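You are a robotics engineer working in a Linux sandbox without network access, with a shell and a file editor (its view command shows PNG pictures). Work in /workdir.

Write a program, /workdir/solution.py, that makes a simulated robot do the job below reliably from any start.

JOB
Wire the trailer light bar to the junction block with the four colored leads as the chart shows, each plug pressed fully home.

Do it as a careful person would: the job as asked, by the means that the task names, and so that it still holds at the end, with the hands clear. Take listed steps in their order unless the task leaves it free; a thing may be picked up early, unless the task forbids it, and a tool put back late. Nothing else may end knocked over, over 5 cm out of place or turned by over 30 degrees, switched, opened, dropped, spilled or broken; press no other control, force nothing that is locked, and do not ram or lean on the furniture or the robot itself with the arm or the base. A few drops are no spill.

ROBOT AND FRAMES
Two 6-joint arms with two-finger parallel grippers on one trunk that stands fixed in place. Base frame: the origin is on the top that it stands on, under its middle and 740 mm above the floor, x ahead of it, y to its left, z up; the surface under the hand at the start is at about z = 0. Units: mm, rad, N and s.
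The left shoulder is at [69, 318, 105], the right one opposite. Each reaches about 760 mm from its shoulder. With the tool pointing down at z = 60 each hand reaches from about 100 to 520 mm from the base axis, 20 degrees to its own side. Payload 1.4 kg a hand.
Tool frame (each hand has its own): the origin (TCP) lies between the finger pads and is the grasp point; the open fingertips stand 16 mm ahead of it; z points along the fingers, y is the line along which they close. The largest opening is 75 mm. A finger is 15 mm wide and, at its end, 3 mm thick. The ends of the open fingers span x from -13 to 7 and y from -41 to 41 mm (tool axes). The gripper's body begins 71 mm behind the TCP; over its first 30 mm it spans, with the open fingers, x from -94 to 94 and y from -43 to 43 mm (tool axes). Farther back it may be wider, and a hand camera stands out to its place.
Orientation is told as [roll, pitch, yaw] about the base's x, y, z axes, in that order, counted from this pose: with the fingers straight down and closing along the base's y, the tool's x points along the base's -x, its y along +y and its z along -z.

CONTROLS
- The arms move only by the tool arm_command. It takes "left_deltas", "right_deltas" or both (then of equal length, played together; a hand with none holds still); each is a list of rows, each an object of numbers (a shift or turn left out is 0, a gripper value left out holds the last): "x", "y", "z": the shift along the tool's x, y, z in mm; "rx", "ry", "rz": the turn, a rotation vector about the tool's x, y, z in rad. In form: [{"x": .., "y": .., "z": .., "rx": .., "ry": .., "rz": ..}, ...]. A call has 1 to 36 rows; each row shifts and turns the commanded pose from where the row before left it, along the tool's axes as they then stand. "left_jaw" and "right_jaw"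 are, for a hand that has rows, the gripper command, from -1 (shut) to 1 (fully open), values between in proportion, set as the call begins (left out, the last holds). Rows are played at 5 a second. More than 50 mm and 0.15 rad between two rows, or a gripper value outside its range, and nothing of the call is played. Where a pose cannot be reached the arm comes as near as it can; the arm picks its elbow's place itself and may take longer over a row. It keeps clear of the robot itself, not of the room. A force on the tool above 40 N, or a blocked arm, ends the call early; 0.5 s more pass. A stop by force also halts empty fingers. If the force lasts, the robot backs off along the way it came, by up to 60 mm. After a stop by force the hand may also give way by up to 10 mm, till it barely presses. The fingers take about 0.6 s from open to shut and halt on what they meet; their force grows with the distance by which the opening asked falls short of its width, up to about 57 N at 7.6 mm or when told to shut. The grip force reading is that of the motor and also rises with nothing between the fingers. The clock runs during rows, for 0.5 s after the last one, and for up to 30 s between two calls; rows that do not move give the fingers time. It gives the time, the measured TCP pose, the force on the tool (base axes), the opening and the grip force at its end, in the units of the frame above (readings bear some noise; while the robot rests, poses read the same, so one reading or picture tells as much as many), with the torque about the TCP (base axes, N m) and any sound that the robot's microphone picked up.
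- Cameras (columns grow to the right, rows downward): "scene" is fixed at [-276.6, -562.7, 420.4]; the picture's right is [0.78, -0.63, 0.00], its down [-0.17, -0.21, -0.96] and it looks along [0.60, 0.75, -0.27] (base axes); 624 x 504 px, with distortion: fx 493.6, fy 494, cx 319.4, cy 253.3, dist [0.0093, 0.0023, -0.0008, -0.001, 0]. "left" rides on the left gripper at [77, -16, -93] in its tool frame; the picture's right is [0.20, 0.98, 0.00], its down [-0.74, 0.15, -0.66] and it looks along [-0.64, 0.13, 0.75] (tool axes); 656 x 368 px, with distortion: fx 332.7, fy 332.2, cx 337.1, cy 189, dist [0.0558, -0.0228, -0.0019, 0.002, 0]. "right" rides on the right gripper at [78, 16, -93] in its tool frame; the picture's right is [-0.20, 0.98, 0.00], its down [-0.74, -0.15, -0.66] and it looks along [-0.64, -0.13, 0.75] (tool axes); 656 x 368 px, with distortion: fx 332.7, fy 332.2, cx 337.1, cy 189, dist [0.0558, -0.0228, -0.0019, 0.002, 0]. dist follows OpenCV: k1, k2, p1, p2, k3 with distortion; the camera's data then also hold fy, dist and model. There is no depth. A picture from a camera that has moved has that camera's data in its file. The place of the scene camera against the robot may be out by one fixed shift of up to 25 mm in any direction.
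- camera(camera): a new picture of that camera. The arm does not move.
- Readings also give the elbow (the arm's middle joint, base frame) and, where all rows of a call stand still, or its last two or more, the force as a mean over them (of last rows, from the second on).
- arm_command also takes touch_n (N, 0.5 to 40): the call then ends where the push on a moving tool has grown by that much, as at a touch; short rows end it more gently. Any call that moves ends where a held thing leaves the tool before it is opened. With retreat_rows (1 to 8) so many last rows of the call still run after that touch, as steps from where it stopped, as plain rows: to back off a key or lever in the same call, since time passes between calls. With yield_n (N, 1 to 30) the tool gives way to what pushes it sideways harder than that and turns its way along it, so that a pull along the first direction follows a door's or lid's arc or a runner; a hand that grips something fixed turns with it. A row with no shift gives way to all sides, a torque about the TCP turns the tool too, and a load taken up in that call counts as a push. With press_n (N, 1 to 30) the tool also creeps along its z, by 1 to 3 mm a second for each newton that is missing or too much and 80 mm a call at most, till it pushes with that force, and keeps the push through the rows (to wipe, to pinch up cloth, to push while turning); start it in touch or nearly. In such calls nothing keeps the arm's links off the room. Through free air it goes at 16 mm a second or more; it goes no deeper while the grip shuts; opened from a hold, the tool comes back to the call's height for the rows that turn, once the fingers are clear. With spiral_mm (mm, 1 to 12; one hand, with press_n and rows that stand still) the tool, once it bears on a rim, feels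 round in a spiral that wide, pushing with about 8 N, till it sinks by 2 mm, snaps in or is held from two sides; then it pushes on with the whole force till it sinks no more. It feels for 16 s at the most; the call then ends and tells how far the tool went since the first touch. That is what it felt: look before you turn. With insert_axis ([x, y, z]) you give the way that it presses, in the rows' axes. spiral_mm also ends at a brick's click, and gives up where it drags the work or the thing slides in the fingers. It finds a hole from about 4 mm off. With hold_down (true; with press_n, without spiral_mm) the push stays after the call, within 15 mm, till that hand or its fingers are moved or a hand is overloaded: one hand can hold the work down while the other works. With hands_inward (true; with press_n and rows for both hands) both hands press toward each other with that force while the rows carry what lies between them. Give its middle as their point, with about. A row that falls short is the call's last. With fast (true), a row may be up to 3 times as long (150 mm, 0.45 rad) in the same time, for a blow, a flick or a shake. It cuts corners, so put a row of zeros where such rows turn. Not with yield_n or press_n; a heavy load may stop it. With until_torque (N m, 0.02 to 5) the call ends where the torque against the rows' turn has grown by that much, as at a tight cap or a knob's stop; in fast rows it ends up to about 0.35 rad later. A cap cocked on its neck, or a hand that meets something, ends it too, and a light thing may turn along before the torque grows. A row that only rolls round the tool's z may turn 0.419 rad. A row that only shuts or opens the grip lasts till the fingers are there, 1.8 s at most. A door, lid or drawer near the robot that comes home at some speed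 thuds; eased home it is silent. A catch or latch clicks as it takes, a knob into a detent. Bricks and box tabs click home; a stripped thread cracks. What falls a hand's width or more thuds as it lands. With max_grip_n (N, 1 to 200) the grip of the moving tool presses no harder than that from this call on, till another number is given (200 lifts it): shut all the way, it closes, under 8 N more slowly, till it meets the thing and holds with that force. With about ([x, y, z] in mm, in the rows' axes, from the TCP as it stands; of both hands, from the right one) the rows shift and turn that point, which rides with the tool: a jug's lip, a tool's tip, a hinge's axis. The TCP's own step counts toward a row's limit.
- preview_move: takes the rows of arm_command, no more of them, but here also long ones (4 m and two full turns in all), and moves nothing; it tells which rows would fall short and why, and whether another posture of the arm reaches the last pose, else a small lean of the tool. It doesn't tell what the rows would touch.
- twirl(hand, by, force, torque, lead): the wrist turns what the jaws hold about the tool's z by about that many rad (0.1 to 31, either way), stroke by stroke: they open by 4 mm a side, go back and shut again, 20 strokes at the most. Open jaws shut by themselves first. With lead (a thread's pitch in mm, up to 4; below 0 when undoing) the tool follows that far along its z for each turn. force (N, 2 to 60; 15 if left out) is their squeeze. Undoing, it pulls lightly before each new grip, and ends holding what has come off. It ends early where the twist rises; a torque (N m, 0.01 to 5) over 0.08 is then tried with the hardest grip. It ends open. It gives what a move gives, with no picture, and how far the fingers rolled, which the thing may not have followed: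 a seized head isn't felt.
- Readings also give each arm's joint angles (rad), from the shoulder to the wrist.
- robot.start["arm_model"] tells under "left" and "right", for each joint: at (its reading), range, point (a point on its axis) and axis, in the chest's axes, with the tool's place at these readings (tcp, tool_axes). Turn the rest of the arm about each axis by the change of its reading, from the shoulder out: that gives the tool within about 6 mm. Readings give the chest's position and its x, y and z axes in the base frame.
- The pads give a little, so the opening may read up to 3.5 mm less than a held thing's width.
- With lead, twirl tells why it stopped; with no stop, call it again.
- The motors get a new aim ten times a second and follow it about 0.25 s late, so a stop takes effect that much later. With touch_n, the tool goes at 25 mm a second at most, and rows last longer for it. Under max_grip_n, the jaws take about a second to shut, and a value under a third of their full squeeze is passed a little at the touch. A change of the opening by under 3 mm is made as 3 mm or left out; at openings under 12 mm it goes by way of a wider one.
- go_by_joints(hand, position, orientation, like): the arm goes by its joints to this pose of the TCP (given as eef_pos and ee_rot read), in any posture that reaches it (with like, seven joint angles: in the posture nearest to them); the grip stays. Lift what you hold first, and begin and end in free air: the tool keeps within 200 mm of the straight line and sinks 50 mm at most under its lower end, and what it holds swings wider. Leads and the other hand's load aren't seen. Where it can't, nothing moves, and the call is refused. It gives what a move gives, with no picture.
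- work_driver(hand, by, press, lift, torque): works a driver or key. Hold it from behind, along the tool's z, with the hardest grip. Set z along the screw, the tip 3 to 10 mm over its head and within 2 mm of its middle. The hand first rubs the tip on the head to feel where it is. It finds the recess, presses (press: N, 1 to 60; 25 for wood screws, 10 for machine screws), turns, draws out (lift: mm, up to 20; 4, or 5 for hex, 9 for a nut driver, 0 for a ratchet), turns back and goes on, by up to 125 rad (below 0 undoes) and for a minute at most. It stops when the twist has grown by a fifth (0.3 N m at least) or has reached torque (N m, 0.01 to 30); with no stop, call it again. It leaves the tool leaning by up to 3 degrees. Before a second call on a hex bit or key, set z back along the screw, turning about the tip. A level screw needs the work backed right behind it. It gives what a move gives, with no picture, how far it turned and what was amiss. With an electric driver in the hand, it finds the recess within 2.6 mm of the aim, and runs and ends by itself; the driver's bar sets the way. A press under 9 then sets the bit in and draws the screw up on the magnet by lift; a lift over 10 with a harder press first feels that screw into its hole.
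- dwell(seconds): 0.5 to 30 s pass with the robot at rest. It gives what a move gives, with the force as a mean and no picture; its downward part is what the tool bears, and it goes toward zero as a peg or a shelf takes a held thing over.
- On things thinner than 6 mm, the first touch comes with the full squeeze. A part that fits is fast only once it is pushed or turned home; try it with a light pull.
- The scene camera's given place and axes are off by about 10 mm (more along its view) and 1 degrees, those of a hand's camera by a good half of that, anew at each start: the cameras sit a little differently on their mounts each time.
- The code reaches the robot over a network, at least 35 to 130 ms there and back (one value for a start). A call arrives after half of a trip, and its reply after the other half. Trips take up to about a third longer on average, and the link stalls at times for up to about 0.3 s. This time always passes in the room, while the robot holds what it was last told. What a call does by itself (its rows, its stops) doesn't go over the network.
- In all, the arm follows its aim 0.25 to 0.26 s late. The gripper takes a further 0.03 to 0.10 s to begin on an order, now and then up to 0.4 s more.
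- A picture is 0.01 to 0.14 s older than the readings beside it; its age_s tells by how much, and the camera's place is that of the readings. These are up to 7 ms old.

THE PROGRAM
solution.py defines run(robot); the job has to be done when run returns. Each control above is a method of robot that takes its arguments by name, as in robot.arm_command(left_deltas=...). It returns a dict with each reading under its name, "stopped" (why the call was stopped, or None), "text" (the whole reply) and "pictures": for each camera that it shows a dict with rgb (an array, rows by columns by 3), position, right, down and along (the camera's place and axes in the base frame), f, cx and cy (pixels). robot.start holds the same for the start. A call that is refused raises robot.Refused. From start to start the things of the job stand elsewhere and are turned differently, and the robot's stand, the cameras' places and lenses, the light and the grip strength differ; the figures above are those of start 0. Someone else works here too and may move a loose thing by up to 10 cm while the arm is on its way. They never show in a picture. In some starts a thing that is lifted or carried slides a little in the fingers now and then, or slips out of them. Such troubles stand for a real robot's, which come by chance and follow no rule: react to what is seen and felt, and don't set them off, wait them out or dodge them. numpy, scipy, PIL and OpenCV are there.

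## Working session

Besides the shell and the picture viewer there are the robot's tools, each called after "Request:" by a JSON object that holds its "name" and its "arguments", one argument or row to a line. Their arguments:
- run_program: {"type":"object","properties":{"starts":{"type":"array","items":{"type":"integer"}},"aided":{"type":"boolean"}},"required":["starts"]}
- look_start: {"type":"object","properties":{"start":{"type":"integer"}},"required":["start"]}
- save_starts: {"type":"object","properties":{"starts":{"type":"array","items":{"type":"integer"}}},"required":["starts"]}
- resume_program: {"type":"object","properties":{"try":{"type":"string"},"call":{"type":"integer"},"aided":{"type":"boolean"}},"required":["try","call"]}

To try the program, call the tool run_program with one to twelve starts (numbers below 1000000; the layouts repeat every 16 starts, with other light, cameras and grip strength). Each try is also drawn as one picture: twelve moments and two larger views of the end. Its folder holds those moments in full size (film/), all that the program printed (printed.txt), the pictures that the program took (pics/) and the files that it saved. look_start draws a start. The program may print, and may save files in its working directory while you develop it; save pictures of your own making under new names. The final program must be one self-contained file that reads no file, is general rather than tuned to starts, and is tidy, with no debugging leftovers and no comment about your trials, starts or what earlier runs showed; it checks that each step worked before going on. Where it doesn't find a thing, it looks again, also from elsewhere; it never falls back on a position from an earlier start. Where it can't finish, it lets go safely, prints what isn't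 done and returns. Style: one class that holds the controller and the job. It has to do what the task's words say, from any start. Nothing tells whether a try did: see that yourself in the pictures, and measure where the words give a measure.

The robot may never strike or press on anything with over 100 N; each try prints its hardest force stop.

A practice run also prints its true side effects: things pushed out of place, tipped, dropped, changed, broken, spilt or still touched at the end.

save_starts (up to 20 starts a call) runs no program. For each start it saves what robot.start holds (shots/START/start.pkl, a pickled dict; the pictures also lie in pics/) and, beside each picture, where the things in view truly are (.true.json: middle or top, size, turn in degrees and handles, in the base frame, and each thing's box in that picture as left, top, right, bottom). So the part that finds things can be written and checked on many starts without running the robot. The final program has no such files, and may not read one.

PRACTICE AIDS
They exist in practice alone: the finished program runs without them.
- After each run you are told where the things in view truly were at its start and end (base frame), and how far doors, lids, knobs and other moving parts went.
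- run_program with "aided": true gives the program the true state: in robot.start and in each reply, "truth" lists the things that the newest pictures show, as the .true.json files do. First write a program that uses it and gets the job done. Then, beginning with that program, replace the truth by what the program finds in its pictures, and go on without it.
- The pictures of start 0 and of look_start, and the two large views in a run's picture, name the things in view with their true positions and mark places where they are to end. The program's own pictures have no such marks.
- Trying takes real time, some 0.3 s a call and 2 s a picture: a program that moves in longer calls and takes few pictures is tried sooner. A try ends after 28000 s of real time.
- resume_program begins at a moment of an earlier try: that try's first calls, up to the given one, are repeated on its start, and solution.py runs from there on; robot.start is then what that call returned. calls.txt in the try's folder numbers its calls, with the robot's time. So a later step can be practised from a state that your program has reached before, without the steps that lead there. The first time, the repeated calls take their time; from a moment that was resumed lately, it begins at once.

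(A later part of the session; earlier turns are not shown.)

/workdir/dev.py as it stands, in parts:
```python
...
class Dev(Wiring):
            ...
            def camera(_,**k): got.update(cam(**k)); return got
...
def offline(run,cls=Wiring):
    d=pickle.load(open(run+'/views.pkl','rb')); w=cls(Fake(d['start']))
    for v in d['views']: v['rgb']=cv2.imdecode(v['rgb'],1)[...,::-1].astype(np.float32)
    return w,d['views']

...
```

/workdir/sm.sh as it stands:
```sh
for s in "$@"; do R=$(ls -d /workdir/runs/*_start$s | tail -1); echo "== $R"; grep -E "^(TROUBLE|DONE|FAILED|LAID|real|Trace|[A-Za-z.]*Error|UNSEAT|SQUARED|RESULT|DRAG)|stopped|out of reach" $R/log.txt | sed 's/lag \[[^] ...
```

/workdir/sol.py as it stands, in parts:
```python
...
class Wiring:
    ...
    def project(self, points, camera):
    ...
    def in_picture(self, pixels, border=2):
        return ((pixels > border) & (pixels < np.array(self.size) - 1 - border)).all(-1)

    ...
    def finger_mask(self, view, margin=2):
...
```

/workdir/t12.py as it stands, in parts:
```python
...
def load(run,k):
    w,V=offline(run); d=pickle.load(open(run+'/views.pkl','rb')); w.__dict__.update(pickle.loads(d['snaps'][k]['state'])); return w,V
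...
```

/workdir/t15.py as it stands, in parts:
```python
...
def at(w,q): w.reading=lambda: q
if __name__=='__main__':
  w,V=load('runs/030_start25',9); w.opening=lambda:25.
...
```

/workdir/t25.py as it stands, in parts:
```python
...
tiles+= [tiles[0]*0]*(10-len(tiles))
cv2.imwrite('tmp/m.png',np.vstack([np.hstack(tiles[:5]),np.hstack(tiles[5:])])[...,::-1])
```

Request:
{"name": "run_program", "arguments": {
  "starts": [32,33,34,35,36,37],
  "aided": true
}}

```text
start 32: the program ran to its end; ended at 520 s after 259 calls; force stops 0; side effects: none; picture: runs/050_start32/film.png
truly, at the start (base frame, mm): white lamp lead middle [232.0, 11.0, 3.0]; white bullet plug middle [145.0, 112.0, 7.0], turned -167.0 degrees; white bullet plug middle [181.0, 134.0, 7.0], turned 55.0 degrees; brown lamp lead middle [98.0, 521.0, 3.0]; brown bullet plug middle [123.0, 390.0, 7.0], turned 171.0 degrees; brown bullet plug middle [162.0, 405.0, 7.0], turned 62.0 degrees; yellow lamp lead middle [272.0, 593.0, 3.0]; yellow bullet plug middle [257.0, 461.0, 7.0], turned 129.0 degrees; yellow bullet plug middle [298.0, 463.0, 7.0], turned 156.0 degrees; green lamp lead middle [304.0, 3.0, 6.0]
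truly, at the end (base frame, mm): white lamp lead middle [338.0, 236.0, 29.0]; white bullet plug middle [360.0, 183.0, 37.0], turned -77.0 degrees; white bullet plug middle [239.0, 133.0, 7.0], turned 45.0 degrees; brown lamp lead middle [98.0, 521.0, 3.0]; brown bullet plug middle [123.0, 390.0, 7.0], turned 171.0 degrees; brown bullet plug middle [162.0, 405.0, 7.0], turned 62.0 degrees; yellow lamp lead middle [272.0, 593.0, 3.0]; yellow bullet plug middle [257.0, 461.0, 7.0], turned 129.0 degrees; yellow bullet plug middle [298.0, 463.0, 7.0], turned 156.0 degrees; green lamp lead middle [252.0, 1.0, 3.0]; green bullet plug middle [182.0, 122.0, 7.0], turned -22.0 degrees; green bullet plug middle [276.0, 135.0, 7.0], turned -165.0 degrees

start 33: the program ran to its end; ended at 523 s after 284 calls; force stops 0; side effects: bar lead white b is still touched; picture: runs/050_start33/film.png
truly, at the start (base frame, mm): white lamp lead middle [191.0, -41.0, 4.0]; white bullet plug middle [145.0, 84.0, 7.0], turned 14.0 degrees; white bullet plug middle [187.0, 91.0, 7.0], turned 18.0 degrees; brown lamp lead middle [132.0, 559.0, 3.0]; brown bullet plug middle [186.0, 438.0, 7.0], turned -176.0 degrees; brown bullet plug middle [221.0, 461.0, 7.0], turned 75.0 degrees; yellow lamp lead middle [287.0, 560.0, 3.0]; yellow bullet plug middle [264.0, 429.0, 7.0], turned 126.0 degrees; yellow bullet plug middle [306.0, 429.0, 7.0], turned 152.0 degrees; green lamp lead middle [258.0, -29.0, 3.0]; green bullet plug middle [270.0, 103.0, 7.0], turned 140.0 degrees; green bullet plug middle [311.0, 92.0, 7.0], turned -7.0 degrees
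truly, at the end (base frame, mm): white lamp lead middle [399.0, 191.0, 49.0]; white bullet plug middle [435.0, 178.0, 37.0], turned 164.0 degrees; white bullet plug middle [350.0, 255.0, 36.0], turned 111.0 degrees; brown lamp lead middle [132.0, 559.0, 3.0]; brown bullet plug middle [186.0, 438.0, 7.0], turned -176.0 degrees; brown bullet plug middle [221.0, 461.0, 7.0], turned 75.0 degrees; yellow lamp lead middle [287.0, 560.0, 3.0]; yellow bullet plug middle [264.0, 429.0, 7.0], turned 126.0 degrees; yellow bullet plug middle [306.0, 429.0, 7.0], turned 152.0 degrees; green lamp lead middle [258.0, -29.0, 3.0]; green bullet plug middle [270.0, 103.0, 7.0], turned -13.0 degrees; green bullet plug middle [311.0, 92.0, 7.0], turned -5.0 degrees; light bar chart middle [596.0, 253.0, 133.0], turned -91.0 degrees

start 34: the program ran to its end; ended at 465 s after 235 calls; force stops 0; side effects: bar lead white b is still touched; picture: runs/050_start34/film.png
truly, at the start (base frame, mm): white lamp lead middle [119.0, -33.0, 3.0]; white bullet plug middle [174.0, 88.0, 7.0], turned 128.0 degrees; white bullet plug middle [209.0, 65.0, 7.0], turned -3.0 degrees; brown lamp lead middle [144.0, 520.0, 3.0]; yellow lamp lead middle [307.0, 572.0, 3.0]; yellow bullet plug middle [275.0, 446.0, 7.0], turned 90.0 degrees; yellow bullet plug middle [316.0, 438.0, 7.0], turned 94.0 degrees; green lamp lead middle [305.0, -40.0, 3.0]; green bullet plug middle [261.0, 85.0, 7.0], turned 172.0 degrees; green bullet plug middle [302.0, 93.0, 7.0], turned 42.0 degrees
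truly, at the end (base frame, mm): white lamp lead middle [292.0, 67.0, 25.0]; white bullet plug middle [376.0, 191.0, 36.0], turned -158.0 degrees; white bullet plug middle [143.0, 150.0, 9.0], turned -131.0 degrees; brown lamp lead middle [144.0, 520.0, 3.0]; green lamp lead middle [304.0, -39.0, 3.0]; green bullet plug middle [261.0, 86.0, 7.0], turned 126.0 degrees; green bullet plug middle [302.0, 93.0, 7.0], turned -168.0 degrees

start 35: the program ran to its end; ended at 595 s after 291 calls; force stops 0; side effects: none; picture: runs/050_start35/film.png
truly, at the start (base frame, mm): white lamp lead middle [221.0, -33.0, 3.0]; white bullet plug middle [147.0, 77.0, 7.0], turned 98.0 degrees; white bullet plug middle [184.0, 94.0, 7.0], turned -19.0 degrees; brown lamp lead middle [198.0, 581.0, 3.0]; brown bullet plug middle [125.0, 471.0, 7.0], turned 127.0 degrees; brown bullet plug middle [163.0, 453.0, 7.0], turned 18.0 degrees; yellow lamp lead middle [300.0, 572.0, 3.0]; yellow bullet plug middle [263.0, 445.0, 7.0], turned 120.0 degrees; yellow bullet plug middle [305.0, 439.0, 7.0], turned 146.0 degrees; green lamp lead middle [306.0, -49.0, 15.0]; green bullet plug middle [286.0, 78.0, 7.0], turned -170.0 degrees; green bullet plug middle [314.0, 82.0, 7.0], turned 178.0 degrees; light bar chart middle [583.0, 305.0, 133.0], turned -96.0 degrees
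truly, at the end (base frame, mm): white lamp lead middle [415.0, 266.0, 44.0]; white bullet plug middle [384.0, 127.0, 36.0], turned 27.0 degrees; white bullet plug middle [328.0, 273.0, 11.0], turned -120.0 degrees; brown lamp lead middle [198.0, 581.0, 3.0]; brown bullet plug middle [125.0, 471.0, 7.0], turned 127.0 degrees; brown bullet plug middle [163.0, 453.0, 7.0], turned 18.0 degrees; yellow lamp lead middle [300.0, 572.0, 3.0]; yellow bullet plug middle [263.0, 445.0, 7.0], turned 120.0 degrees; yellow bullet plug middle [305.0, 439.0, 7.0], turned 146.0 degrees; green lamp lead middle [326.0, -48.0, 5.0]; green bullet plug middle [288.0, 75.0, 7.0], turned 176.0 degrees; green bullet plug middle [321.0, 82.0, 8.0], turned -90.0 degrees; light bar chart middle [583.0, 305.0, 133.0], turned -96.0 degrees

start 36: the program ran to its end; ended at 587 s after 299 calls; force stops 0; side effects: none; picture: runs/050_start36/film.png
truly, at the start (base frame, mm): white lamp lead middle [166.0, 38.0, 3.0]; white bullet plug middle [141.0, 168.0, 7.0], turned 164.0 degrees; white bullet plug middle [183.0, 169.0, 7.0], turned 33.0 degrees; brown lamp lead middle [249.0, 545.0, 3.0]; brown bullet plug middle [173.0, 441.0, 7.0], turned 173.0 degrees; brown bullet plug middle [207.0, 416.0, 7.0], turned 135.0 degrees; yellow lamp lead middle [309.0, 556.0, 4.0]; yellow bullet plug middle [292.0, 423.0, 7.0], turned -1.0 degrees; yellow bullet plug middle [335.0, 427.0, 7.0], turned 5.0 degrees; green lamp lead middle [313.0, -14.0, 3.0]; green bullet plug middle [290.0, 113.0, 7.0], turned 121.0 degrees; green bullet plug middle [332.0, 119.0, 7.0], turned 70.0 degrees
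truly, at the end (base frame, mm): white lamp lead middle [296.0, 99.0, 23.0]; white bullet plug middle [373.0, 126.0, 51.0], turned 148.0 degrees; white bullet plug middle [380.0, 132.0, 36.0], turned -129.0 degrees; yellow lamp lead middle [309.0, 556.0, 4.0]; yellow bullet plug middle [292.0, 423.0, 7.0], turned -1.0 degrees; yellow bullet plug middle [335.0, 427.0, 7.0], turned 5.0 degrees; green lamp lead middle [311.0, -14.0, 3.0]; green bullet plug middle [290.0, 113.0, 7.0], turned 161.0 degrees; green bullet plug middle [330.0, 120.0, 7.0], turned -178.0 degrees; light bar chart middle [573.0, 323.0, 133.0], turned -92.0 degrees

start 37: the program ran to its end; ended at 490 s after 262 calls; force stops 0; side effects: bar lead white is still touched; picture: runs/050_start37/film.png
truly, at the start (base frame, mm): white lamp lead middle [120.0, 7.0, 3.0]; white bullet plug middle [157.0, 134.0, 7.0], turned 24.0 degrees; brown lamp lead middle [96.0, 572.0, 3.0]; brown bullet plug middle [99.0, 439.0, 7.0], turned 161.0 degrees; brown bullet plug middle [141.0, 447.0, 7.0], turned 53.0 degrees; yellow lamp lead middle [300.0, 553.0, 3.0]; yellow bullet plug middle [276.0, 423.0, 7.0], turned 125.0 degrees; yellow bullet plug middle [318.0, 422.0, 7.0], turned 152.0 degrees; green lamp lead middle [265.0, -27.0, 3.0]; green bullet plug middle [284.0, 104.0, 7.0], turned 144.0 degrees; green bullet plug middle [324.0, 91.0, 7.0], turned 13.0 degrees; light bar chart middle [583.0, 257.0, 133.0], turned -94.0 degrees
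truly, at the end (base frame, mm): white lamp lead middle [345.0, 220.0, 35.0]; white bullet plug middle [328.0, 290.0, 11.0], turned -10.0 degrees; white bullet plug middle [186.0, 167.0, 8.0], turned -85.0 degrees; brown lamp lead middle [96.0, 572.0, 3.0]; brown bullet plug middle [99.0, 439.0, 7.0], turned 161.0 degrees; brown bullet plug middle [141.0, 447.0, 7.0], turned 53.0 degrees; yellow lamp lead middle [300.0, 553.0, 3.0]; yellow bullet plug middle [276.0, 423.0, 7.0], turned 125.0 degrees; yellow bullet plug middle [318.0, 422.0, 7.0], turned 152.0 degrees; green lamp lead middle [265.0, -27.0, 3.0]; green bullet plug middle [284.0, 104.0, 7.0], turned 62.0 degrees; green bullet plug middle [324.0, 91.0, 7.0], turned -17.0 degrees; light bar chart middle [583.0, 257.0, 133.0], turned -94.0 degrees
```

```bash
cd /workdir && ls runs | tail -7 && cat solution.py && for s in 32 33 34 35 36 37; do echo "== $s"; grep -E "^CASE|^TROUBLE|Traceback|Error" runs/050_start$s/log.txt | sed 's/  */ /g; s/TROUBLE the white plug/!/; s/TROUBLE/!/' | tr '\n' ';' | cut -c1-600; echo; done
```

```text
049_start37
050_start32
050_start33
050_start34
050_start35
050_start36
050_start37
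import sys; sys.path.insert(0,'/workdir')
from x10 import *
def run(robot): bench(robot)
== 32
CASE 10 [124. -1. 36.] 245;CASE 17 [ 59. -176. 9.] 233;! was missed;! the hand did not get down to the white plug;! the hand did not get down to the white plug;CASE 34 [ 49. -154. 11.] 36;CASE 42 [ 103. -125. 40.] 44;CASE 49 [109. -81. 40.] 270;! the plug slipped out on the way;

== 33
CASE 10 [112. -34. 38.] 300;CASE 17 [107. 9. 42.] 77;CASE 24 [ 100. -101. 38.] 282;CASE 31 [123. -35. 36.] 45;CASE 38 [ 128. -126. 35.] 45;CASE 45 [114. -58. 36.] 72;CASE 52 [ 131. -110. 41.] 273;! was missed;CASE 62 [88. -7. 36.] 258;! was missed;

== 34
CASE 10 [94. 24. 36.] 98;CASE 17 [63. -7. 14.] 255;CASE 25 [ 77. -14. 14.] 246;! is not where it was;! the hand did not get down to the white plug;! the plug slipped out on the way;CASE 47 [113. -79. 36.] 62;! the hand did not get down to the white plug;

== 35
CASE 10 [ 48. -50. 8.] 260;! the arm was stopped on its way;CASE 28 [ 36. -155. 10.] 250;CASE 36 [ 97. -52. 38.] 70;CASE 43 [69. 2. 13.] 251;CASE 51 [ 110. -101. 36.] 280;CASE 58 [ 124. -123. 36.] 281;CASE 65 [ 124. -143. 36.] 273;

== 36
CASE 10 [ 99. -105. 37.] 251;CASE 17 [ 33. -56. 7.] 271;! the hand did not get down to the white plug;! the hand did not get down to the white plug;! the arm was stopped on its way;CASE 34 [139. -83. 35.] 45;! was missed;CASE 44 [130. 7. 35.] 55;CASE 51 [ 138. -110. 36.] 27;CASE 58 [ 121. -138. 36.] 39;

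== 37
CASE 10 [ 92. -32. 35.] 92;CASE 17 [102. -35. 35.] 81;CASE 24 [ 122. -105. 35.] 58;CASE 31 [ 109. -108. 38.] 273;CASE 38 [ 94. -19. 37.] 243;CASE 45 [90. 19. 37.] 254;! was missed;! was missed;! the hand did not get down to the white plug;! the hand did not get down to the white plug;
```

```bash
cd /workdir && cat > t27.py <<'E'
from dev import *
def cases(run):
    w,V=offline(run); d=pickle.load(open(run+'/views.pkl','rb')); w.__dict__.update(pickle.loads(d['snaps'][0]['state']))
    w.offset,w.mount,w.fixture=V[-1]['offset'],V[-1]['mount'],V[-1]['fixture']
    out=[]
    for c in d['snaps'][1:]:
        vs=[]
        for v in V[c['first']:c['first']+5]:
            if v['by']!='view_of': break
            vs.append(v)
        out.append((c,vs))
    return w,V,out
if __name__=='__main__':
    tiles=[]
    for s in (32,33,34,35,36,37):
        w,V,C=cases(f'runs/050_start{s}'); n=0
        for c,vs in C:
            if c['centre'][2]<20: continue
            for v in vs:
                px=w.project(c['centre'],w.camera(v))
                if w.in_picture(px,35) and not w.finger_mask(v,15)[int(px[1]),int(px[0])]:
                    x,y=px.astype(int); t=cv2.copyMakeBorder(v['rgb'].astype(np.uint8),50,50,50,50,0)[y:y+100,x:x+100]
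                    t=cv2.resize(t,None,fx=2,fy=2,interpolation=cv2.INTER_CUBIC); cv2.putText(t,f"{s}:{c['first']} z{c['centre'][2]:.0f}",(3,14),0,0.45,(0,255,255),1); tiles.append(t); n+=1; break
            if n==4: break
    tiles+=[tiles[0]*0]*(-len(tiles)%8)
    cv2.imwrite('tmp/m.png',np.vstack([np.hstack(tiles[i:i+8]) for i in range(0,len(tiles),8)])[...,::-1])
E
python t27.py
```

```text
(no output)
```

View /workdir/tmp/m.png

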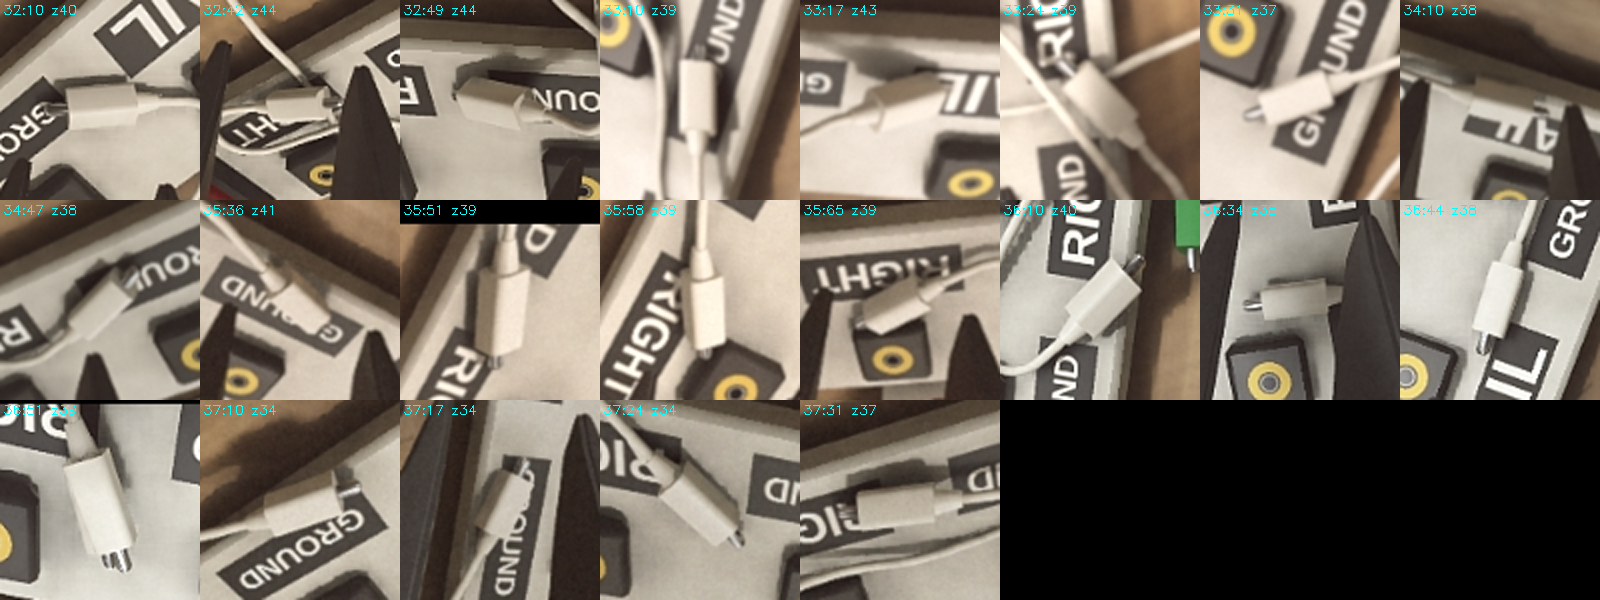

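```bash
cd /workdir && wc -l parts/*.py && cat build.sh && cat parts/a_head.py parts/b_motion.py
```

```text
  191 parts/a_head.py
  297 parts/b_motion.py
  172 parts/c_vision.py
  233 parts/d_plugs.py
  462 parts/e_job.py
    3 parts/z_tail.py
 1358 total
cd /workdir; cat parts/[a-z]_*.py > sol.py
"""Wires the trailer light bar to the junction block with the left arm.

Each plug is found with the hand camera, picked off the bench, stood upright in
the fingers against the end of the block, and pressed into its socket.
"""
import re
from collections import namedtuple
from types import SimpleNamespace

import cv2
import numpy as np
from scipy.ndimage import map_coordinates
from scipy.spatial.transform import Rotation

UP = np.array([0.0, 0.0, 1.0])
DOWN = np.diag([-1.0, 1.0, -1.0])

# The left arm: shoulder, link lengths, wrist point in the tool frame, joint ranges and stiffness.
SHOULDER = np.array([60.0, 300.0, 105.0])
UPPER_ARM, FOREARM, WRIST_LINK, ELBOW_SET = 264.0, 252.3, 74.0, 0.2403
WRIST = np.array([-44.0, 0.0, -166.3])
LOWER = np.array([-2.583, -1.536, 0.035, -1.536, 0.035, -2.059])
UPPER = np.array([3.019, 2.059, 3.054, 1.536, 3.107, 2.059])
STIFFNESS = np.array([80.0, 80.0, 80.0, 10.0, 10.0, 10.0]) * 1000

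# Spheres (x, y, z, radius) in the tool frame; those of a finger count y from its pad.
HAND = np.array([
    [83, -19, -104, 20], [44, -15, -117, 20], [-10, 25, -84, 22], [-10, -25, -84, 24],
    [-70, 25, -88, 25], [-70, -25, -88, 25], [-40, 0, -90, 30], [-44, 0, -135, 34]], float)
FINGER = np.array([
    [4, 1.5, 13, 2.5], [-5, 1.5, 13, 2.5], [3, 3, 2, 3.5], [-8, 3, 2, 3.5], [-19, 2, 2, 3],
    [1, 5, -12, 5], [-14, 4, -12, 5], [-32, 3, -12, 4], [-2, 8, -30, 8], [-25, 6, -30, 8],
    [-48, 4, -30, 6], [-7, 14, -54, 14], [-40, 10, -54, 13], [-70, 6, -54, 9]], float)
FINGER_SECTIONS = np.array([[[6, 0, 16], [6, 3, 16], [-6, 3, 16], [-6, 0, 16]],
                            [[7, 0, -8], [7, 8, -8], [-28, 4, -8], [-28, 0, -8]],
                            [[8, 0, -52], [8, 29, -52], [-80, 8, -52], [-80, 0, -52]],
                            [[8, 0, -70], [8, 29, -70], [-80, 8, -70], [-80, 0, -70]]], float)
FINGERTIP = np.array([6.0, 1.65, 15.5])

# The fixture, in its own frame: origin between block sockets 2 and 3, x toward the bar.
SOCKET_Z, RING_RADIUS = 40.0, 9.5
SOCKETS = {"1": (0, 69), "2": (0, 23), "3": (0, -23), "4": (0, -69),
           "LEFT": (158, 150), "TAIL": (158, 50), "GROUND": (158, -50), "RIGHT": (158, -150)}
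# Boxes (x from, x to, y from, y to, top): block, its tabs and feed cable, bar, socket boxes, lamps, feet, chart.
BLOCK_END, BAR_FRONT = 93.0, 90.0
SOLIDS = np.array([
    [-44, 18, -BLOCK_END, BLOCK_END, 40], [-25, -2, -113, 113, 7], [18, 52, -9, 9, 30],
    [BAR_FRONT, 190, -365, 365, 26], [143, 173, -165, -135, 40], [143, 173, -65, -35, 40],
    [143, 173, 35, 65, 40], [143, 173, 135, 165, 40], [98, 185, 192, 362, 52], [98, 185, -362, -192, 52],
    [75, 90, 257, 287, 9], [75, 90, -287, -257, 9],
    [205, 450, -320, 320, 50], [230, 450, -320, 320, 140], [270, 450, -320, 320, 280]], float)
LEAD_LENGTH, FLAT = 470.0, 14.1
CHART = {"white": ("1", "GROUND"), "brown": ("2", "TAIL"),
         "yellow": ("3", "LEFT"), "green": ("4", "RIGHT")}
TINTS = {"white": (-0.16, -0.19), "brown": (0.14, -0.08), "yellow": (0.0, 0.6), "green": (-0.55, 0.2)}
ORDER = (("yellow", "LEFT"), ("yellow", "3"), ("brown", "2"), ("brown", "TAIL"),
         ("green", "RIGHT"), ("green", "4"), ("white", "GROUND"), ("white", "1"))

OPEN, WIDE, TRANSIT, SNAG_FORCE = 25.0, 40.0, 165.0, 11.0
TOUCH_GIVE = 0.4
# How a route may be bent: in swing, reach, height, pitch, wrist yaw and roll.
DETOURS = (np.arange(-2, 3) * 0.15, np.arange(-3, 7) * 25, (0, -25, -50), np.arange(-2, 3) * 0.15, 0, 0)
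# Points of the tool: where it takes a plug, and the front corner of the fingertips.
PINCH, NAIL = np.array([0.0, 0.0, 11.0]), np.array([6.0, 0.0, 16.0])
UPRIGHT = np.array([2.5, 0.0, 41.5, 0.38])
# Ways to take a lying plug: the hand's quarter turns from the pin's direction, cost, opening, and the choice
# of distances behind the plug's middle, tilts, leans and shifts. Only the first way leads on to a socket.
Way = namedtuple("Way", "quarter cost jaw backs tilts leans shifts")
LEANS = (0, 0.15, -0.15, 0.3, -0.3)
BY_BODY = Way(0, 0.0, OPEN, (8.5,), (0.5, 0.35, 0.2, 0), LEANS, (0, 3, -3))
WAYS = (BY_BODY, Way(2, 3.5, OPEN, (0,), (0.5, 0.35, 0.2, 0, -0.25), LEANS, (0, 3, -3)),
        *(Way(quarter, 4.0, WIDE, (0,), (0, 0.2, -0.15, -0.3, -0.45), (0, 0.12, -0.12), (0, 4, -4, 7, -7))
          for quarter in (1, 3)),
        *(Way(quarter, 5.5, OPEN, (32, 45, 60), (0.55, 0.3, 0, -0.25), LEANS, (0,)) for quarter in (0, 2)))

# A plug, in its own frame (origin in the middle of the body, z toward the pin), as convex parts.
PIN_TIP, PIN_RADIUS, SHOULDER_Z = 24.0, 2.5, 14.0
BALL, HEEL = PIN_TIP - PIN_RADIUS, 34.0
ROUND = np.array([[np.cos(a), np.sin(a)] for a in np.arange(12) * np.pi / 6])
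SQUARE = np.array([[a * x, b * y] for x, y in ((7, 5.7), (5.7, 7)) for a in (-1, 1) for b in (-1, 1)])
PLUG = [np.array([[x, y, z] for outline, z in part for x, y in outline]) for part in (
    ((SQUARE, SHOULDER_Z), (SQUARE, -14)), ((4.4 * ROUND, -14), (2.6 * ROUND, -24)),
    ((2.2 * ROUND, -24), (2.2 * ROUND, -34)), ((2.5 * ROUND, SHOULDER_Z), (2.5 * ROUND, PIN_TIP - 0.7)))]


def turn(vector):
    return Rotation.from_rotvec(vector).as_matrix()


def turn_between(a, b):
    """The rotation vector, in the axes of a, that takes a to b."""
    return Rotation.from_matrix(np.swapaxes(a, -1, -2) @ b).as_rotvec()


def unit(v):
    return v / np.linalg.norm(v, axis=-1, keepdims=True)


def heading(angle):
    return np.stack([np.cos(angle), np.sin(angle), np.zeros_like(angle)], -1)


def wrap(angle):
    return np.angle(np.exp(1j * angle))


def grid(*values):
    return [g.ravel() for g in np.meshgrid(*values)]


def hand_frame(azimuth, tilt, lean=0.0):
    """Tool axes with the camera side toward azimuth and the fingers tilted toward it."""
    angles = np.stack(np.broadcast_arrays(azimuth + np.pi, lean, tilt), -1)
    return Rotation.from_euler("ZXY", angles).as_matrix() @ DOWN


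def linkage(q):
    """Tool position and axes, then shoulder, elbow and wrist, for joint angles (..., 6)."""
    q = np.asarray(q, float)
    out = heading(-q[..., 0])
    side = np.cross(UP, out)

    def link(angle):
        return np.sin(angle)[..., None] * out + np.cos(angle)[..., None] * UP

    shoulder = SHOULDER + 20 * out
    elbow = shoulder + UPPER_ARM * link(q[..., 1])
    wrist = elbow + FOREARM * link(q[..., 1] + q[..., 2] - ELBOW_SET)
    last = link(q[..., 1:4].sum(-1))
    hinge = np.cross(side, last)
    z = last * np.sin(q[..., 4:5]) - side * np.cos(q[..., 4:5])
    x = hinge * np.cos(q[..., 5:6]) - np.cross(z, hinge) * np.sin(q[..., 5:6])
    axes = np.stack([x, np.cross(z, x), z], -1)
    return wrist + WRIST_LINK * last - axes @ WRIST, axes, shoulder, elbow, wrist


def forward(q):
    return linkage(q)[:2]


def inverse(position, axes):
    """Joint angles for tool poses; NaN where out of reach."""
    w = position + axes @ WRIST - SHOULDER
    azimuth = np.arctan2(w[..., 1], w[..., 0])
    out = heading(azimuth)
    side = np.cross(UP, out)
    x, z = axes[..., 0], axes[..., 2]
    pitch = np.arctan2((z * out).sum(-1), z[..., 2]) % (2 * np.pi)
    last = np.sin(pitch)[..., None] * out + np.cos(pitch)[..., None] * UP
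    hinge = np.cross(side, last)
    yaw = np.pi / 2 + np.arcsin(np.clip((z * side).sum(-1), -1, 1))
    roll = -np.arctan2((x * np.cross(z, hinge)).sum(-1), (x * hinge).sum(-1))
    w = w - WRIST_LINK * last - 20 * out
    reach, height = (w * out).sum(-1), w[..., 2]
    cosine = (reach ** 2 + height ** 2 - UPPER_ARM ** 2 - FOREARM ** 2) / (2 * UPPER_ARM * FOREARM)
    bend = np.arccos(np.where(abs(cosine) <= 1, cosine, np.nan))
    lift = np.arctan2(reach, height) - np.arctan2(FOREARM * np.sin(bend), UPPER_ARM + FOREARM * cosine)
    bend = bend + ELBOW_SET
    return np.stack([-azimuth, lift, bend, pitch - lift - bend, yaw, roll], -1)


def box_distance(points, low, high):
    d = np.maximum(low - points, points - high)
    return np.linalg.norm(np.maximum(d, 0), axis=-1) + np.minimum(d.max(-1), 0)


def segment_distance(points, a, b):
    d = b - a
    t = np.clip(((points - a) * d).sum(-1) / (d * d).sum(-1), 0, 1)
    return np.linalg.norm(points - a - t[..., None] * d, axis=-1)


def sample(image, pixels):
    return map_coordinates(image, [pixels[..., 1], pixels[..., 0]], order=1, mode="nearest")


def ramp(value, zero, one):
    return np.clip((value - zero) / (one - zero), 0, 1)


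def hull_distance(corners, pixels):
    """Signed distance of pixels from the convex hull of corners, negative inside."""
    hull = corners[cv2.convexHull(corners.astype(np.float32), returnPoints=False)[:, 0]]
    normals = unit(np.roll(hull, -1, 0) - hull + 1e-9)[:, ::-1] * [1, -1]
    return (pixels @ normals.T - (normals * hull).sum(1)).max(-1)


class Trouble(Exception):
    """A step did not work out."""


class Wiring:
    """The controller of the left arm and the job."""

    def __init__(self, robot):
        self.robot = robot
        self.state = robot.start
        self.command = self.reading()
        self.band = np.full(6, 0.009)
        self.lead = np.zeros(6)
        self.doubt = 0.5
        self.adrift = False
        self.heard = ""
        self.offset = np.zeros(6)
        picture = robot.start["pictures"]["left"]
        position, axes = forward(self.command)
        view = np.array([picture["right"], picture["down"], picture["along"]]).T
        self.nominal_mount = (axes.T @ (picture["position"] - position),
                              Rotation.from_matrix(axes.T @ view).as_matrix())
        self.mount = self.nominal_mount
        self.lens = np.array([[picture["f"], 0, picture["cx"]], [0, picture["fy"], picture["cy"]], [0, 0, 1]])
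        self.distortion = np.array(picture["dist"], float)
        self.size = picture["rgb"].shape[1::-1]
        self.fixture = None
        self.sightings, self.tips = [], []
        self.bench = None
        self.seated = {}
        self.hold = None
        self.loose = {colour: [] for colour in CHART}
        self.way = BY_BODY
        self.tried = []
        self.random = np.random.default_rng(0)

    # ---------------------------------------------------------------- motion

    def reading(self):
        axes = Rotation.from_euler("xyz", self.state["left_ee_rot"]).as_matrix() @ DOWN
        joints = np.delete(np.array(self.state["left_joint angles"], float), 2)
        return (joints + inverse(np.array(self.state["left_eef_pos"], float), axes)) / 2

    def joints(self):
        return self.reading() + self.offset

    def pose(self):
        return forward(self.joints())

    def opening(self):
        return float(self.state["left_opening"])

    def force(self):
        return np.linalg.norm(self.state["left_ft_force"])

    def play(self, commands, jaw=None, force=None, pause=0):
        """Sends joint commands as rows; tells whether all of them were played."""
        while True:
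            position, axes = forward(np.vstack([self.command, commands]))
            shifts = np.einsum("nji,nj->ni", axes[:-1], np.diff(position, axis=0))
            turns = turn_between(axes[:-1], axes[1:])
            long = np.flatnonzero((np.linalg.norm(shifts, axis=1) > 48) | (np.linalg.norm(turns, axis=1) > 0.145))
            if not len(long):
                break
            before = np.vstack([self.command, commands])[long]
            commands = np.insert(commands, long, (before + commands[long]) / 2, axis=0)
        commands = np.vstack([commands] + [commands[-1]] * pause)
        rows = np.vstack([np.hstack([shifts, turns]), np.zeros((pause, 6))])
        extra = {} if jaw is None else {"left_jaw": jaw / 37.5 - 1}
        if force is not None:
            extra["max_grip_n"] = force
        for first in range(0, len(rows), 36):
            deltas = [dict(zip(("x", "y", "z", "rx", "ry", "rz"), row.tolist())) for row in rows[first:first + 36]]
            self.state = self.robot.arm_command(left_deltas=deltas, **extra)
            played = np.vstack([self.command, commands[first:first + 36]])
            self.command = played[-1]
            self.heard += "".join(re.findall(r"heard.*", self.state["text"]))
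            short = re.search(r"out of reach.*?row (\d+)", self.state["text"])
            if short or self.state["stopped"]:
                pressing = short and not self.state["stopped"] and self.force() > 8
                self.command = played[int(short[1]) - 1] if pressing else self.reading()
                self.lead, self.adrift = np.zeros(6), True
                return False
        return True

    def anchor(self):
        """Makes the robot's commanded pose known again after a call was cut short."""
        here = self.reading()
        try:
            self.state = self.robot.go_by_joints(
                hand="left", position=list(self.state["left_eef_pos"]), orientation=list(self.state["left_ee_rot"]),
                like=list(self.state["left_joint angles"]))
        except self.robot.Refused:
            return
        self.command, self.lead, self.doubt, self.adrift = here, np.zeros(6), 0.3, False

    def follow(self, path, free=True, **options):
        """Moves through joint poses, leading each joint by what its friction holds back."""
        path = np.atleast_2d(path) - self.offset
        last, side, commands = self.reading(), np.zeros(6), []
        start = last
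        for q in path:
            moves = abs(q - last) > 0.0012
            side = np.where(moves, np.sign(q - last), side)
            last = np.where(moves, q, last)
            commands.append(q + np.where(side != 0, side * self.band, self.lead))
        done = self.play(np.array(commands), **options)
        if done:
            lag = self.command - self.reading()
            if free and self.force() < 6:
                steady = (path[-1] - np.vstack([start, path])[max(0, len(path) - 3)]) * side > 0.012
                surprise = np.where(steady, lag - side * self.band, 0)
                self.command = self.command - self.doubt * surprise
                self.band = np.clip(self.band + 0.15 * (1 - self.doubt) * surprise * side, 0.003, 0.03)
                self.doubt = max(0.7 * self.doubt, 0.1)
            self.lead = np.clip(self.command - self.reading(), -self.band, self.band)
        return done

    def line(self, position, axes=None, point=np.zeros(3), step=20.0):
        """The joint path on which a point of the tool goes straight to position."""
        start, start_axes = self.pose()
        start = start + start_axes @ point
        swing = np.zeros(3) if axes is None else turn_between(start_axes, axes)
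        count = int(max(np.linalg.norm(position - start), 200 * np.linalg.norm(swing)) / step) + 1
        t = np.arange(1, count + 1)[:, None] / count
        frames = start_axes @ turn(t * swing)
        path = inverse(start + t * (position - start) - frames @ point, frames)
        if not (self.joint_margin(path) > 0).all():
            raise Trouble("a straight move is out of reach")
        return path

    def unload(self):
        """Takes the push off the tool without moving it."""
        count = int(abs(self.command - self.reading()).max() / 0.05) + 1
        self.play(np.linspace(self.command, self.reading(), count + 1)[1:])
        self.lead = np.zeros(6)

    def deflection(self, q, point, force):
        """How far the joints' aim must lie beyond q for a point of the tool to push with force."""
        position, axes = forward(q[..., None, :] + 1e-5 * np.eye(7, 6, -1))
        places = position + axes @ point
        return (places[..., 1:, :] - places[..., :1, :]) @ force / 1e-5 / STIFFNESS

    def push(self, place, axes, point, force):
        """Pushes a point of the tool down on place with that force."""
        goal = inverse(place - axes @ point, axes)
        aim = goal - self.offset + force * self.deflection(goal, point, -UP)
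        return self.play(np.linspace(self.command, aim, 3 + int(abs(aim - self.command).max() / 0.02))[1:])

    def where(self, point):
        position, axes = self.pose()
        return position + axes @ point

    def grip(self, jaw, force=None, pause=3):
        return self.play(self.command[None], jaw=jaw, force=force, pause=pause)

    # -------------------------------------------------------------- planning

    def joint_margin(self, q):
        q = q - self.offset
        return np.nan_to_num(np.minimum(q - LOWER, UPPER - q).min(-1), nan=-1.0)

    def to_fixture(self, points):
        return (points - self.fixture[0]) @ self.fixture[1]

    def from_fixture(self, points):
        return np.asarray(points, float) @ self.fixture[1].T + self.fixture[0]

    def socket(self, name):
        return self.from_fixture([*SOCKETS[name], SOCKET_Z])

    @staticmethod
    def spheres(position, axes, opening):
        finger = FINGER + [0, opening / 2, 0, 0]
        balls = np.vstack([HAND, finger, finger * [1, -1, 1, 1]])
        return position[..., None, :] + balls[:, :3] @ np.swapaxes(axes, -1, -2), balls[:, 3]

    def body_clearance(self, q, opening):
        """How far the hand stays from the robot itself, as the robot reckons it."""
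        position, axes, shoulder, elbow, wrist = linkage(q - self.offset)
        centres, radii = self.spheres(position, axes, opening)
        radii = np.maximum(radii, 8)
        foot = SHOULDER * [1, 1, 0]
        gaps = [segment_distance(centres, shoulder[..., None, :], elbow[..., None, :]) - 30,
                segment_distance(centres, foot, shoulder[..., None, :] + 6 * UP) - 44,
                box_distance(centres, foot - [34, 103, 0], foot + [34, 103, 58]),
                np.linalg.norm(centres[..., :2], axis=-1) - 55]
        mast = np.linalg.norm(wrist[..., :2], axis=-1) - 70
        return np.minimum((np.min(gaps, 0) - radii).min(-1), mast)

    def room_gaps(self, q, opening):
        """How far each sphere stays from the fixture, the chart, seated plugs and, fingertips apart, the bench."""
        centres, radii = self.spheres(*forward(q), opening)
        gap = np.where(radii > 3.5, centres[..., 2], 99)
        if self.fixture is not None:
            local = self.to_fixture(centres)
            plugs = [(u - 8, u + 8, v - 8, v + 8, SOCKET_Z + 42) for u, v in map(SOCKETS.get, self.seated)]
            for u0, u1, v0, v1, top in [*SOLIDS, *plugs]:
                gap = np.minimum(gap, box_distance(local, np.array([u0, v0, -50]), np.array([u1, v1, top])))
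        return gap - radii

    def room_clearance(self, q, opening):
        return self.room_gaps(q, opening).min(-1)

    def feasible(self, q, opening, room=5.0, body=5.0, margin=0.04):
        good = self.joint_margin(q) > margin
        good[good] = self.body_clearance(q[good], opening) > body
        good[good] = self.room_clearance(q[good], opening) > room
        return good

    @staticmethod
    def polar(q):
        """A pose as swing, reach, height, pitch, wrist yaw and roll."""
        position = forward(q)[0]
        return np.array([q[0], (position - SHOULDER) @ heading(-q[0]), position[2], q[1:4].sum(), q[4], q[5]])

    def unpolar(self, poses):
        """Joint angles for polar poses; the fingers lean outward where the wrist would pass its stop."""
        pitch = poses[:, 3].copy()
        out = heading(-poses[:, 0])
        for _ in range(12):
            q = np.column_stack([poses[:, 0], np.zeros((len(poses), 2)), pitch, poses[:, 4:]])
            position, axes = forward(q)
            position = position + (poses[:, 1] - ((position - SHOULDER) * out).sum(1))[:, None] * out
            position[:, 2] = poses[:, 2]
            q = inverse(position, axes)
            pitch -= np.nan_to_num(np.maximum(q[:, 3] - self.offset[3] - UPPER[3] + 0.035, 0)) * 0.7
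        return q

    def route(self, goal, height, opening, pace=1.0):
        """A clear joint path to goal: up to height, across and down, bent round what is in the way."""
        a, b = self.polar(self.joints()), self.polar(goal)
        stops = [a, *np.maximum([a, b], [-9, 0, height, -9, -9, -9]), b]
        poses = []
        for p, n in zip(stops, stops[1:]):
            length = np.linalg.norm((n - p) * [max(p[1], n[1], 250), 1, 1, 200, 250, 250])
            count = int(np.ceil(length / (30 * pace)))
            poses += [p + (n - p) * (i + 1) / count for i in range(count)]
        if len(poses) < 2:
            return goal[None]
        for detours in (np.zeros((1, 6)), np.column_stack(grid(*DETOURS))):
            q = self.unpolar((np.array(poses[:-1])[:, None] + detours).reshape(-1, 6)).reshape(-1, len(detours), 6)
            good, gaps = self.joint_margin(q) > 0.01, np.full(q.shape[:2], -999.0)
            gaps[good] = np.minimum(self.body_clearance(q[good], opening), self.room_clearance(q[good], opening) + 6)
            if gaps[:, 0].min() > 12 and len(detours) == 1:
                return np.vstack([q[:, 0], goal])
        shifts = detours * [200, 1, 1, 170, 0, 0]
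        sizes, steps = np.linalg.norm(shifts, axis=1), np.linalg.norm(shifts[:, None] - shifts, axis=2)
        steps = (steps / 40) ** 2 + 1e3 * (steps > 56)
        total, links = steps[sizes.argmin()], []
        for costs in 0.5 * np.maximum(14 - gaps, 0) ** 2 + (sizes - 2 * shifts[:, 2]) / 100:
            onward = (total + costs)[:, None] + steps
            total = onward.min(0)
            links.append(onward.argmin(0))
        chosen = [sizes.argmin()]
        for link in links[::-1]:
            chosen.insert(0, link[chosen[0]])
        chosen = np.arange(len(q)), chosen[:-1]
        if gaps[chosen].min() < 0:
            raise Trouble("no clear way for the arm")
        return np.vstack([q[chosen], goal])

    def travel(self, goal, height=TRANSIT, jaw=None):
        """Goes to goal; with a plug in hand it goes in stages, and back again if a lead pulls."""
        if self.adrift:
            self.anchor()
        opening = self.opening() if jaw is None else max(jaw, self.opening())
        start, path = self.joints(), self.route(goal, height, opening, 1.2 if self.hold is None else 0.9)
        stages = 1 if self.hold is None else (len(path) + 4) // 5
        for stage in np.array_split(np.arange(len(path)), stages):
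            done = self.follow(path[stage], jaw=jaw)
            if self.hold is not None and not self.holding():
                raise Trouble("the plug slipped out on the way")
            if self.force() > SNAG_FORCE:
                self.follow(np.vstack([start, path[:stage[-1]]])[::-1], free=False)
                raise Trouble("a lead caught on the way")
            if not done:
                raise Trouble("the arm was stopped on its way")

    def vantage(self, target, distance, azimuth=None, tilt=0.6, height=130.0, opening=75.0):
        """Joint angles from which the camera sees target, ahead of the fingers, from about that distance."""
        azimuths, tilts, leans, distances, sides = grid(
            np.radians(np.arange(0, 360, 10)), np.radians(np.arange(-20, 41, 10)), np.radians(np.arange(-30, 31, 10)),
            distance * np.array([1, 1.15, 1.3, 1.5]), [0, -0.3, 0.3, -0.6, 0.6])
        axes = hand_frame(azimuths, tilts, leans)
        sights = unit(np.outer(sides, [1, 0, 0]) + [0, -0.22, 1]) @ self.mount[1].T
        position = target - np.einsum("nij,nj->ni", axes, self.mount[0] + distances[:, None] * sights)
        q = inverse(position, axes)
        cost = 1.5 * abs(tilts - tilt) + 1.5 * abs(leans) + 2 * np.log(distances / distance) + 10 * abs(sides)
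        if azimuth is None:
            cost = cost + 0.3 * np.linalg.norm(q - self.joints(), axis=1)
        else:
            cost = cost + abs(wrap(azimuths - azimuth))
        order = np.argsort(cost)
        order = order[position[order, 2] > height]
        order = order[self.joint_margin(q[order]) > 0.05]
        for batch in np.array_split(order, len(order) // 600 + 1):
            for k in batch[self.feasible(q[batch], opening, room=20, body=15)]:
                if self.clear_of_arm({"q": q[k] - self.offset}, target, 20):
                    return q[k]
        raise Trouble("no place to look from")
```

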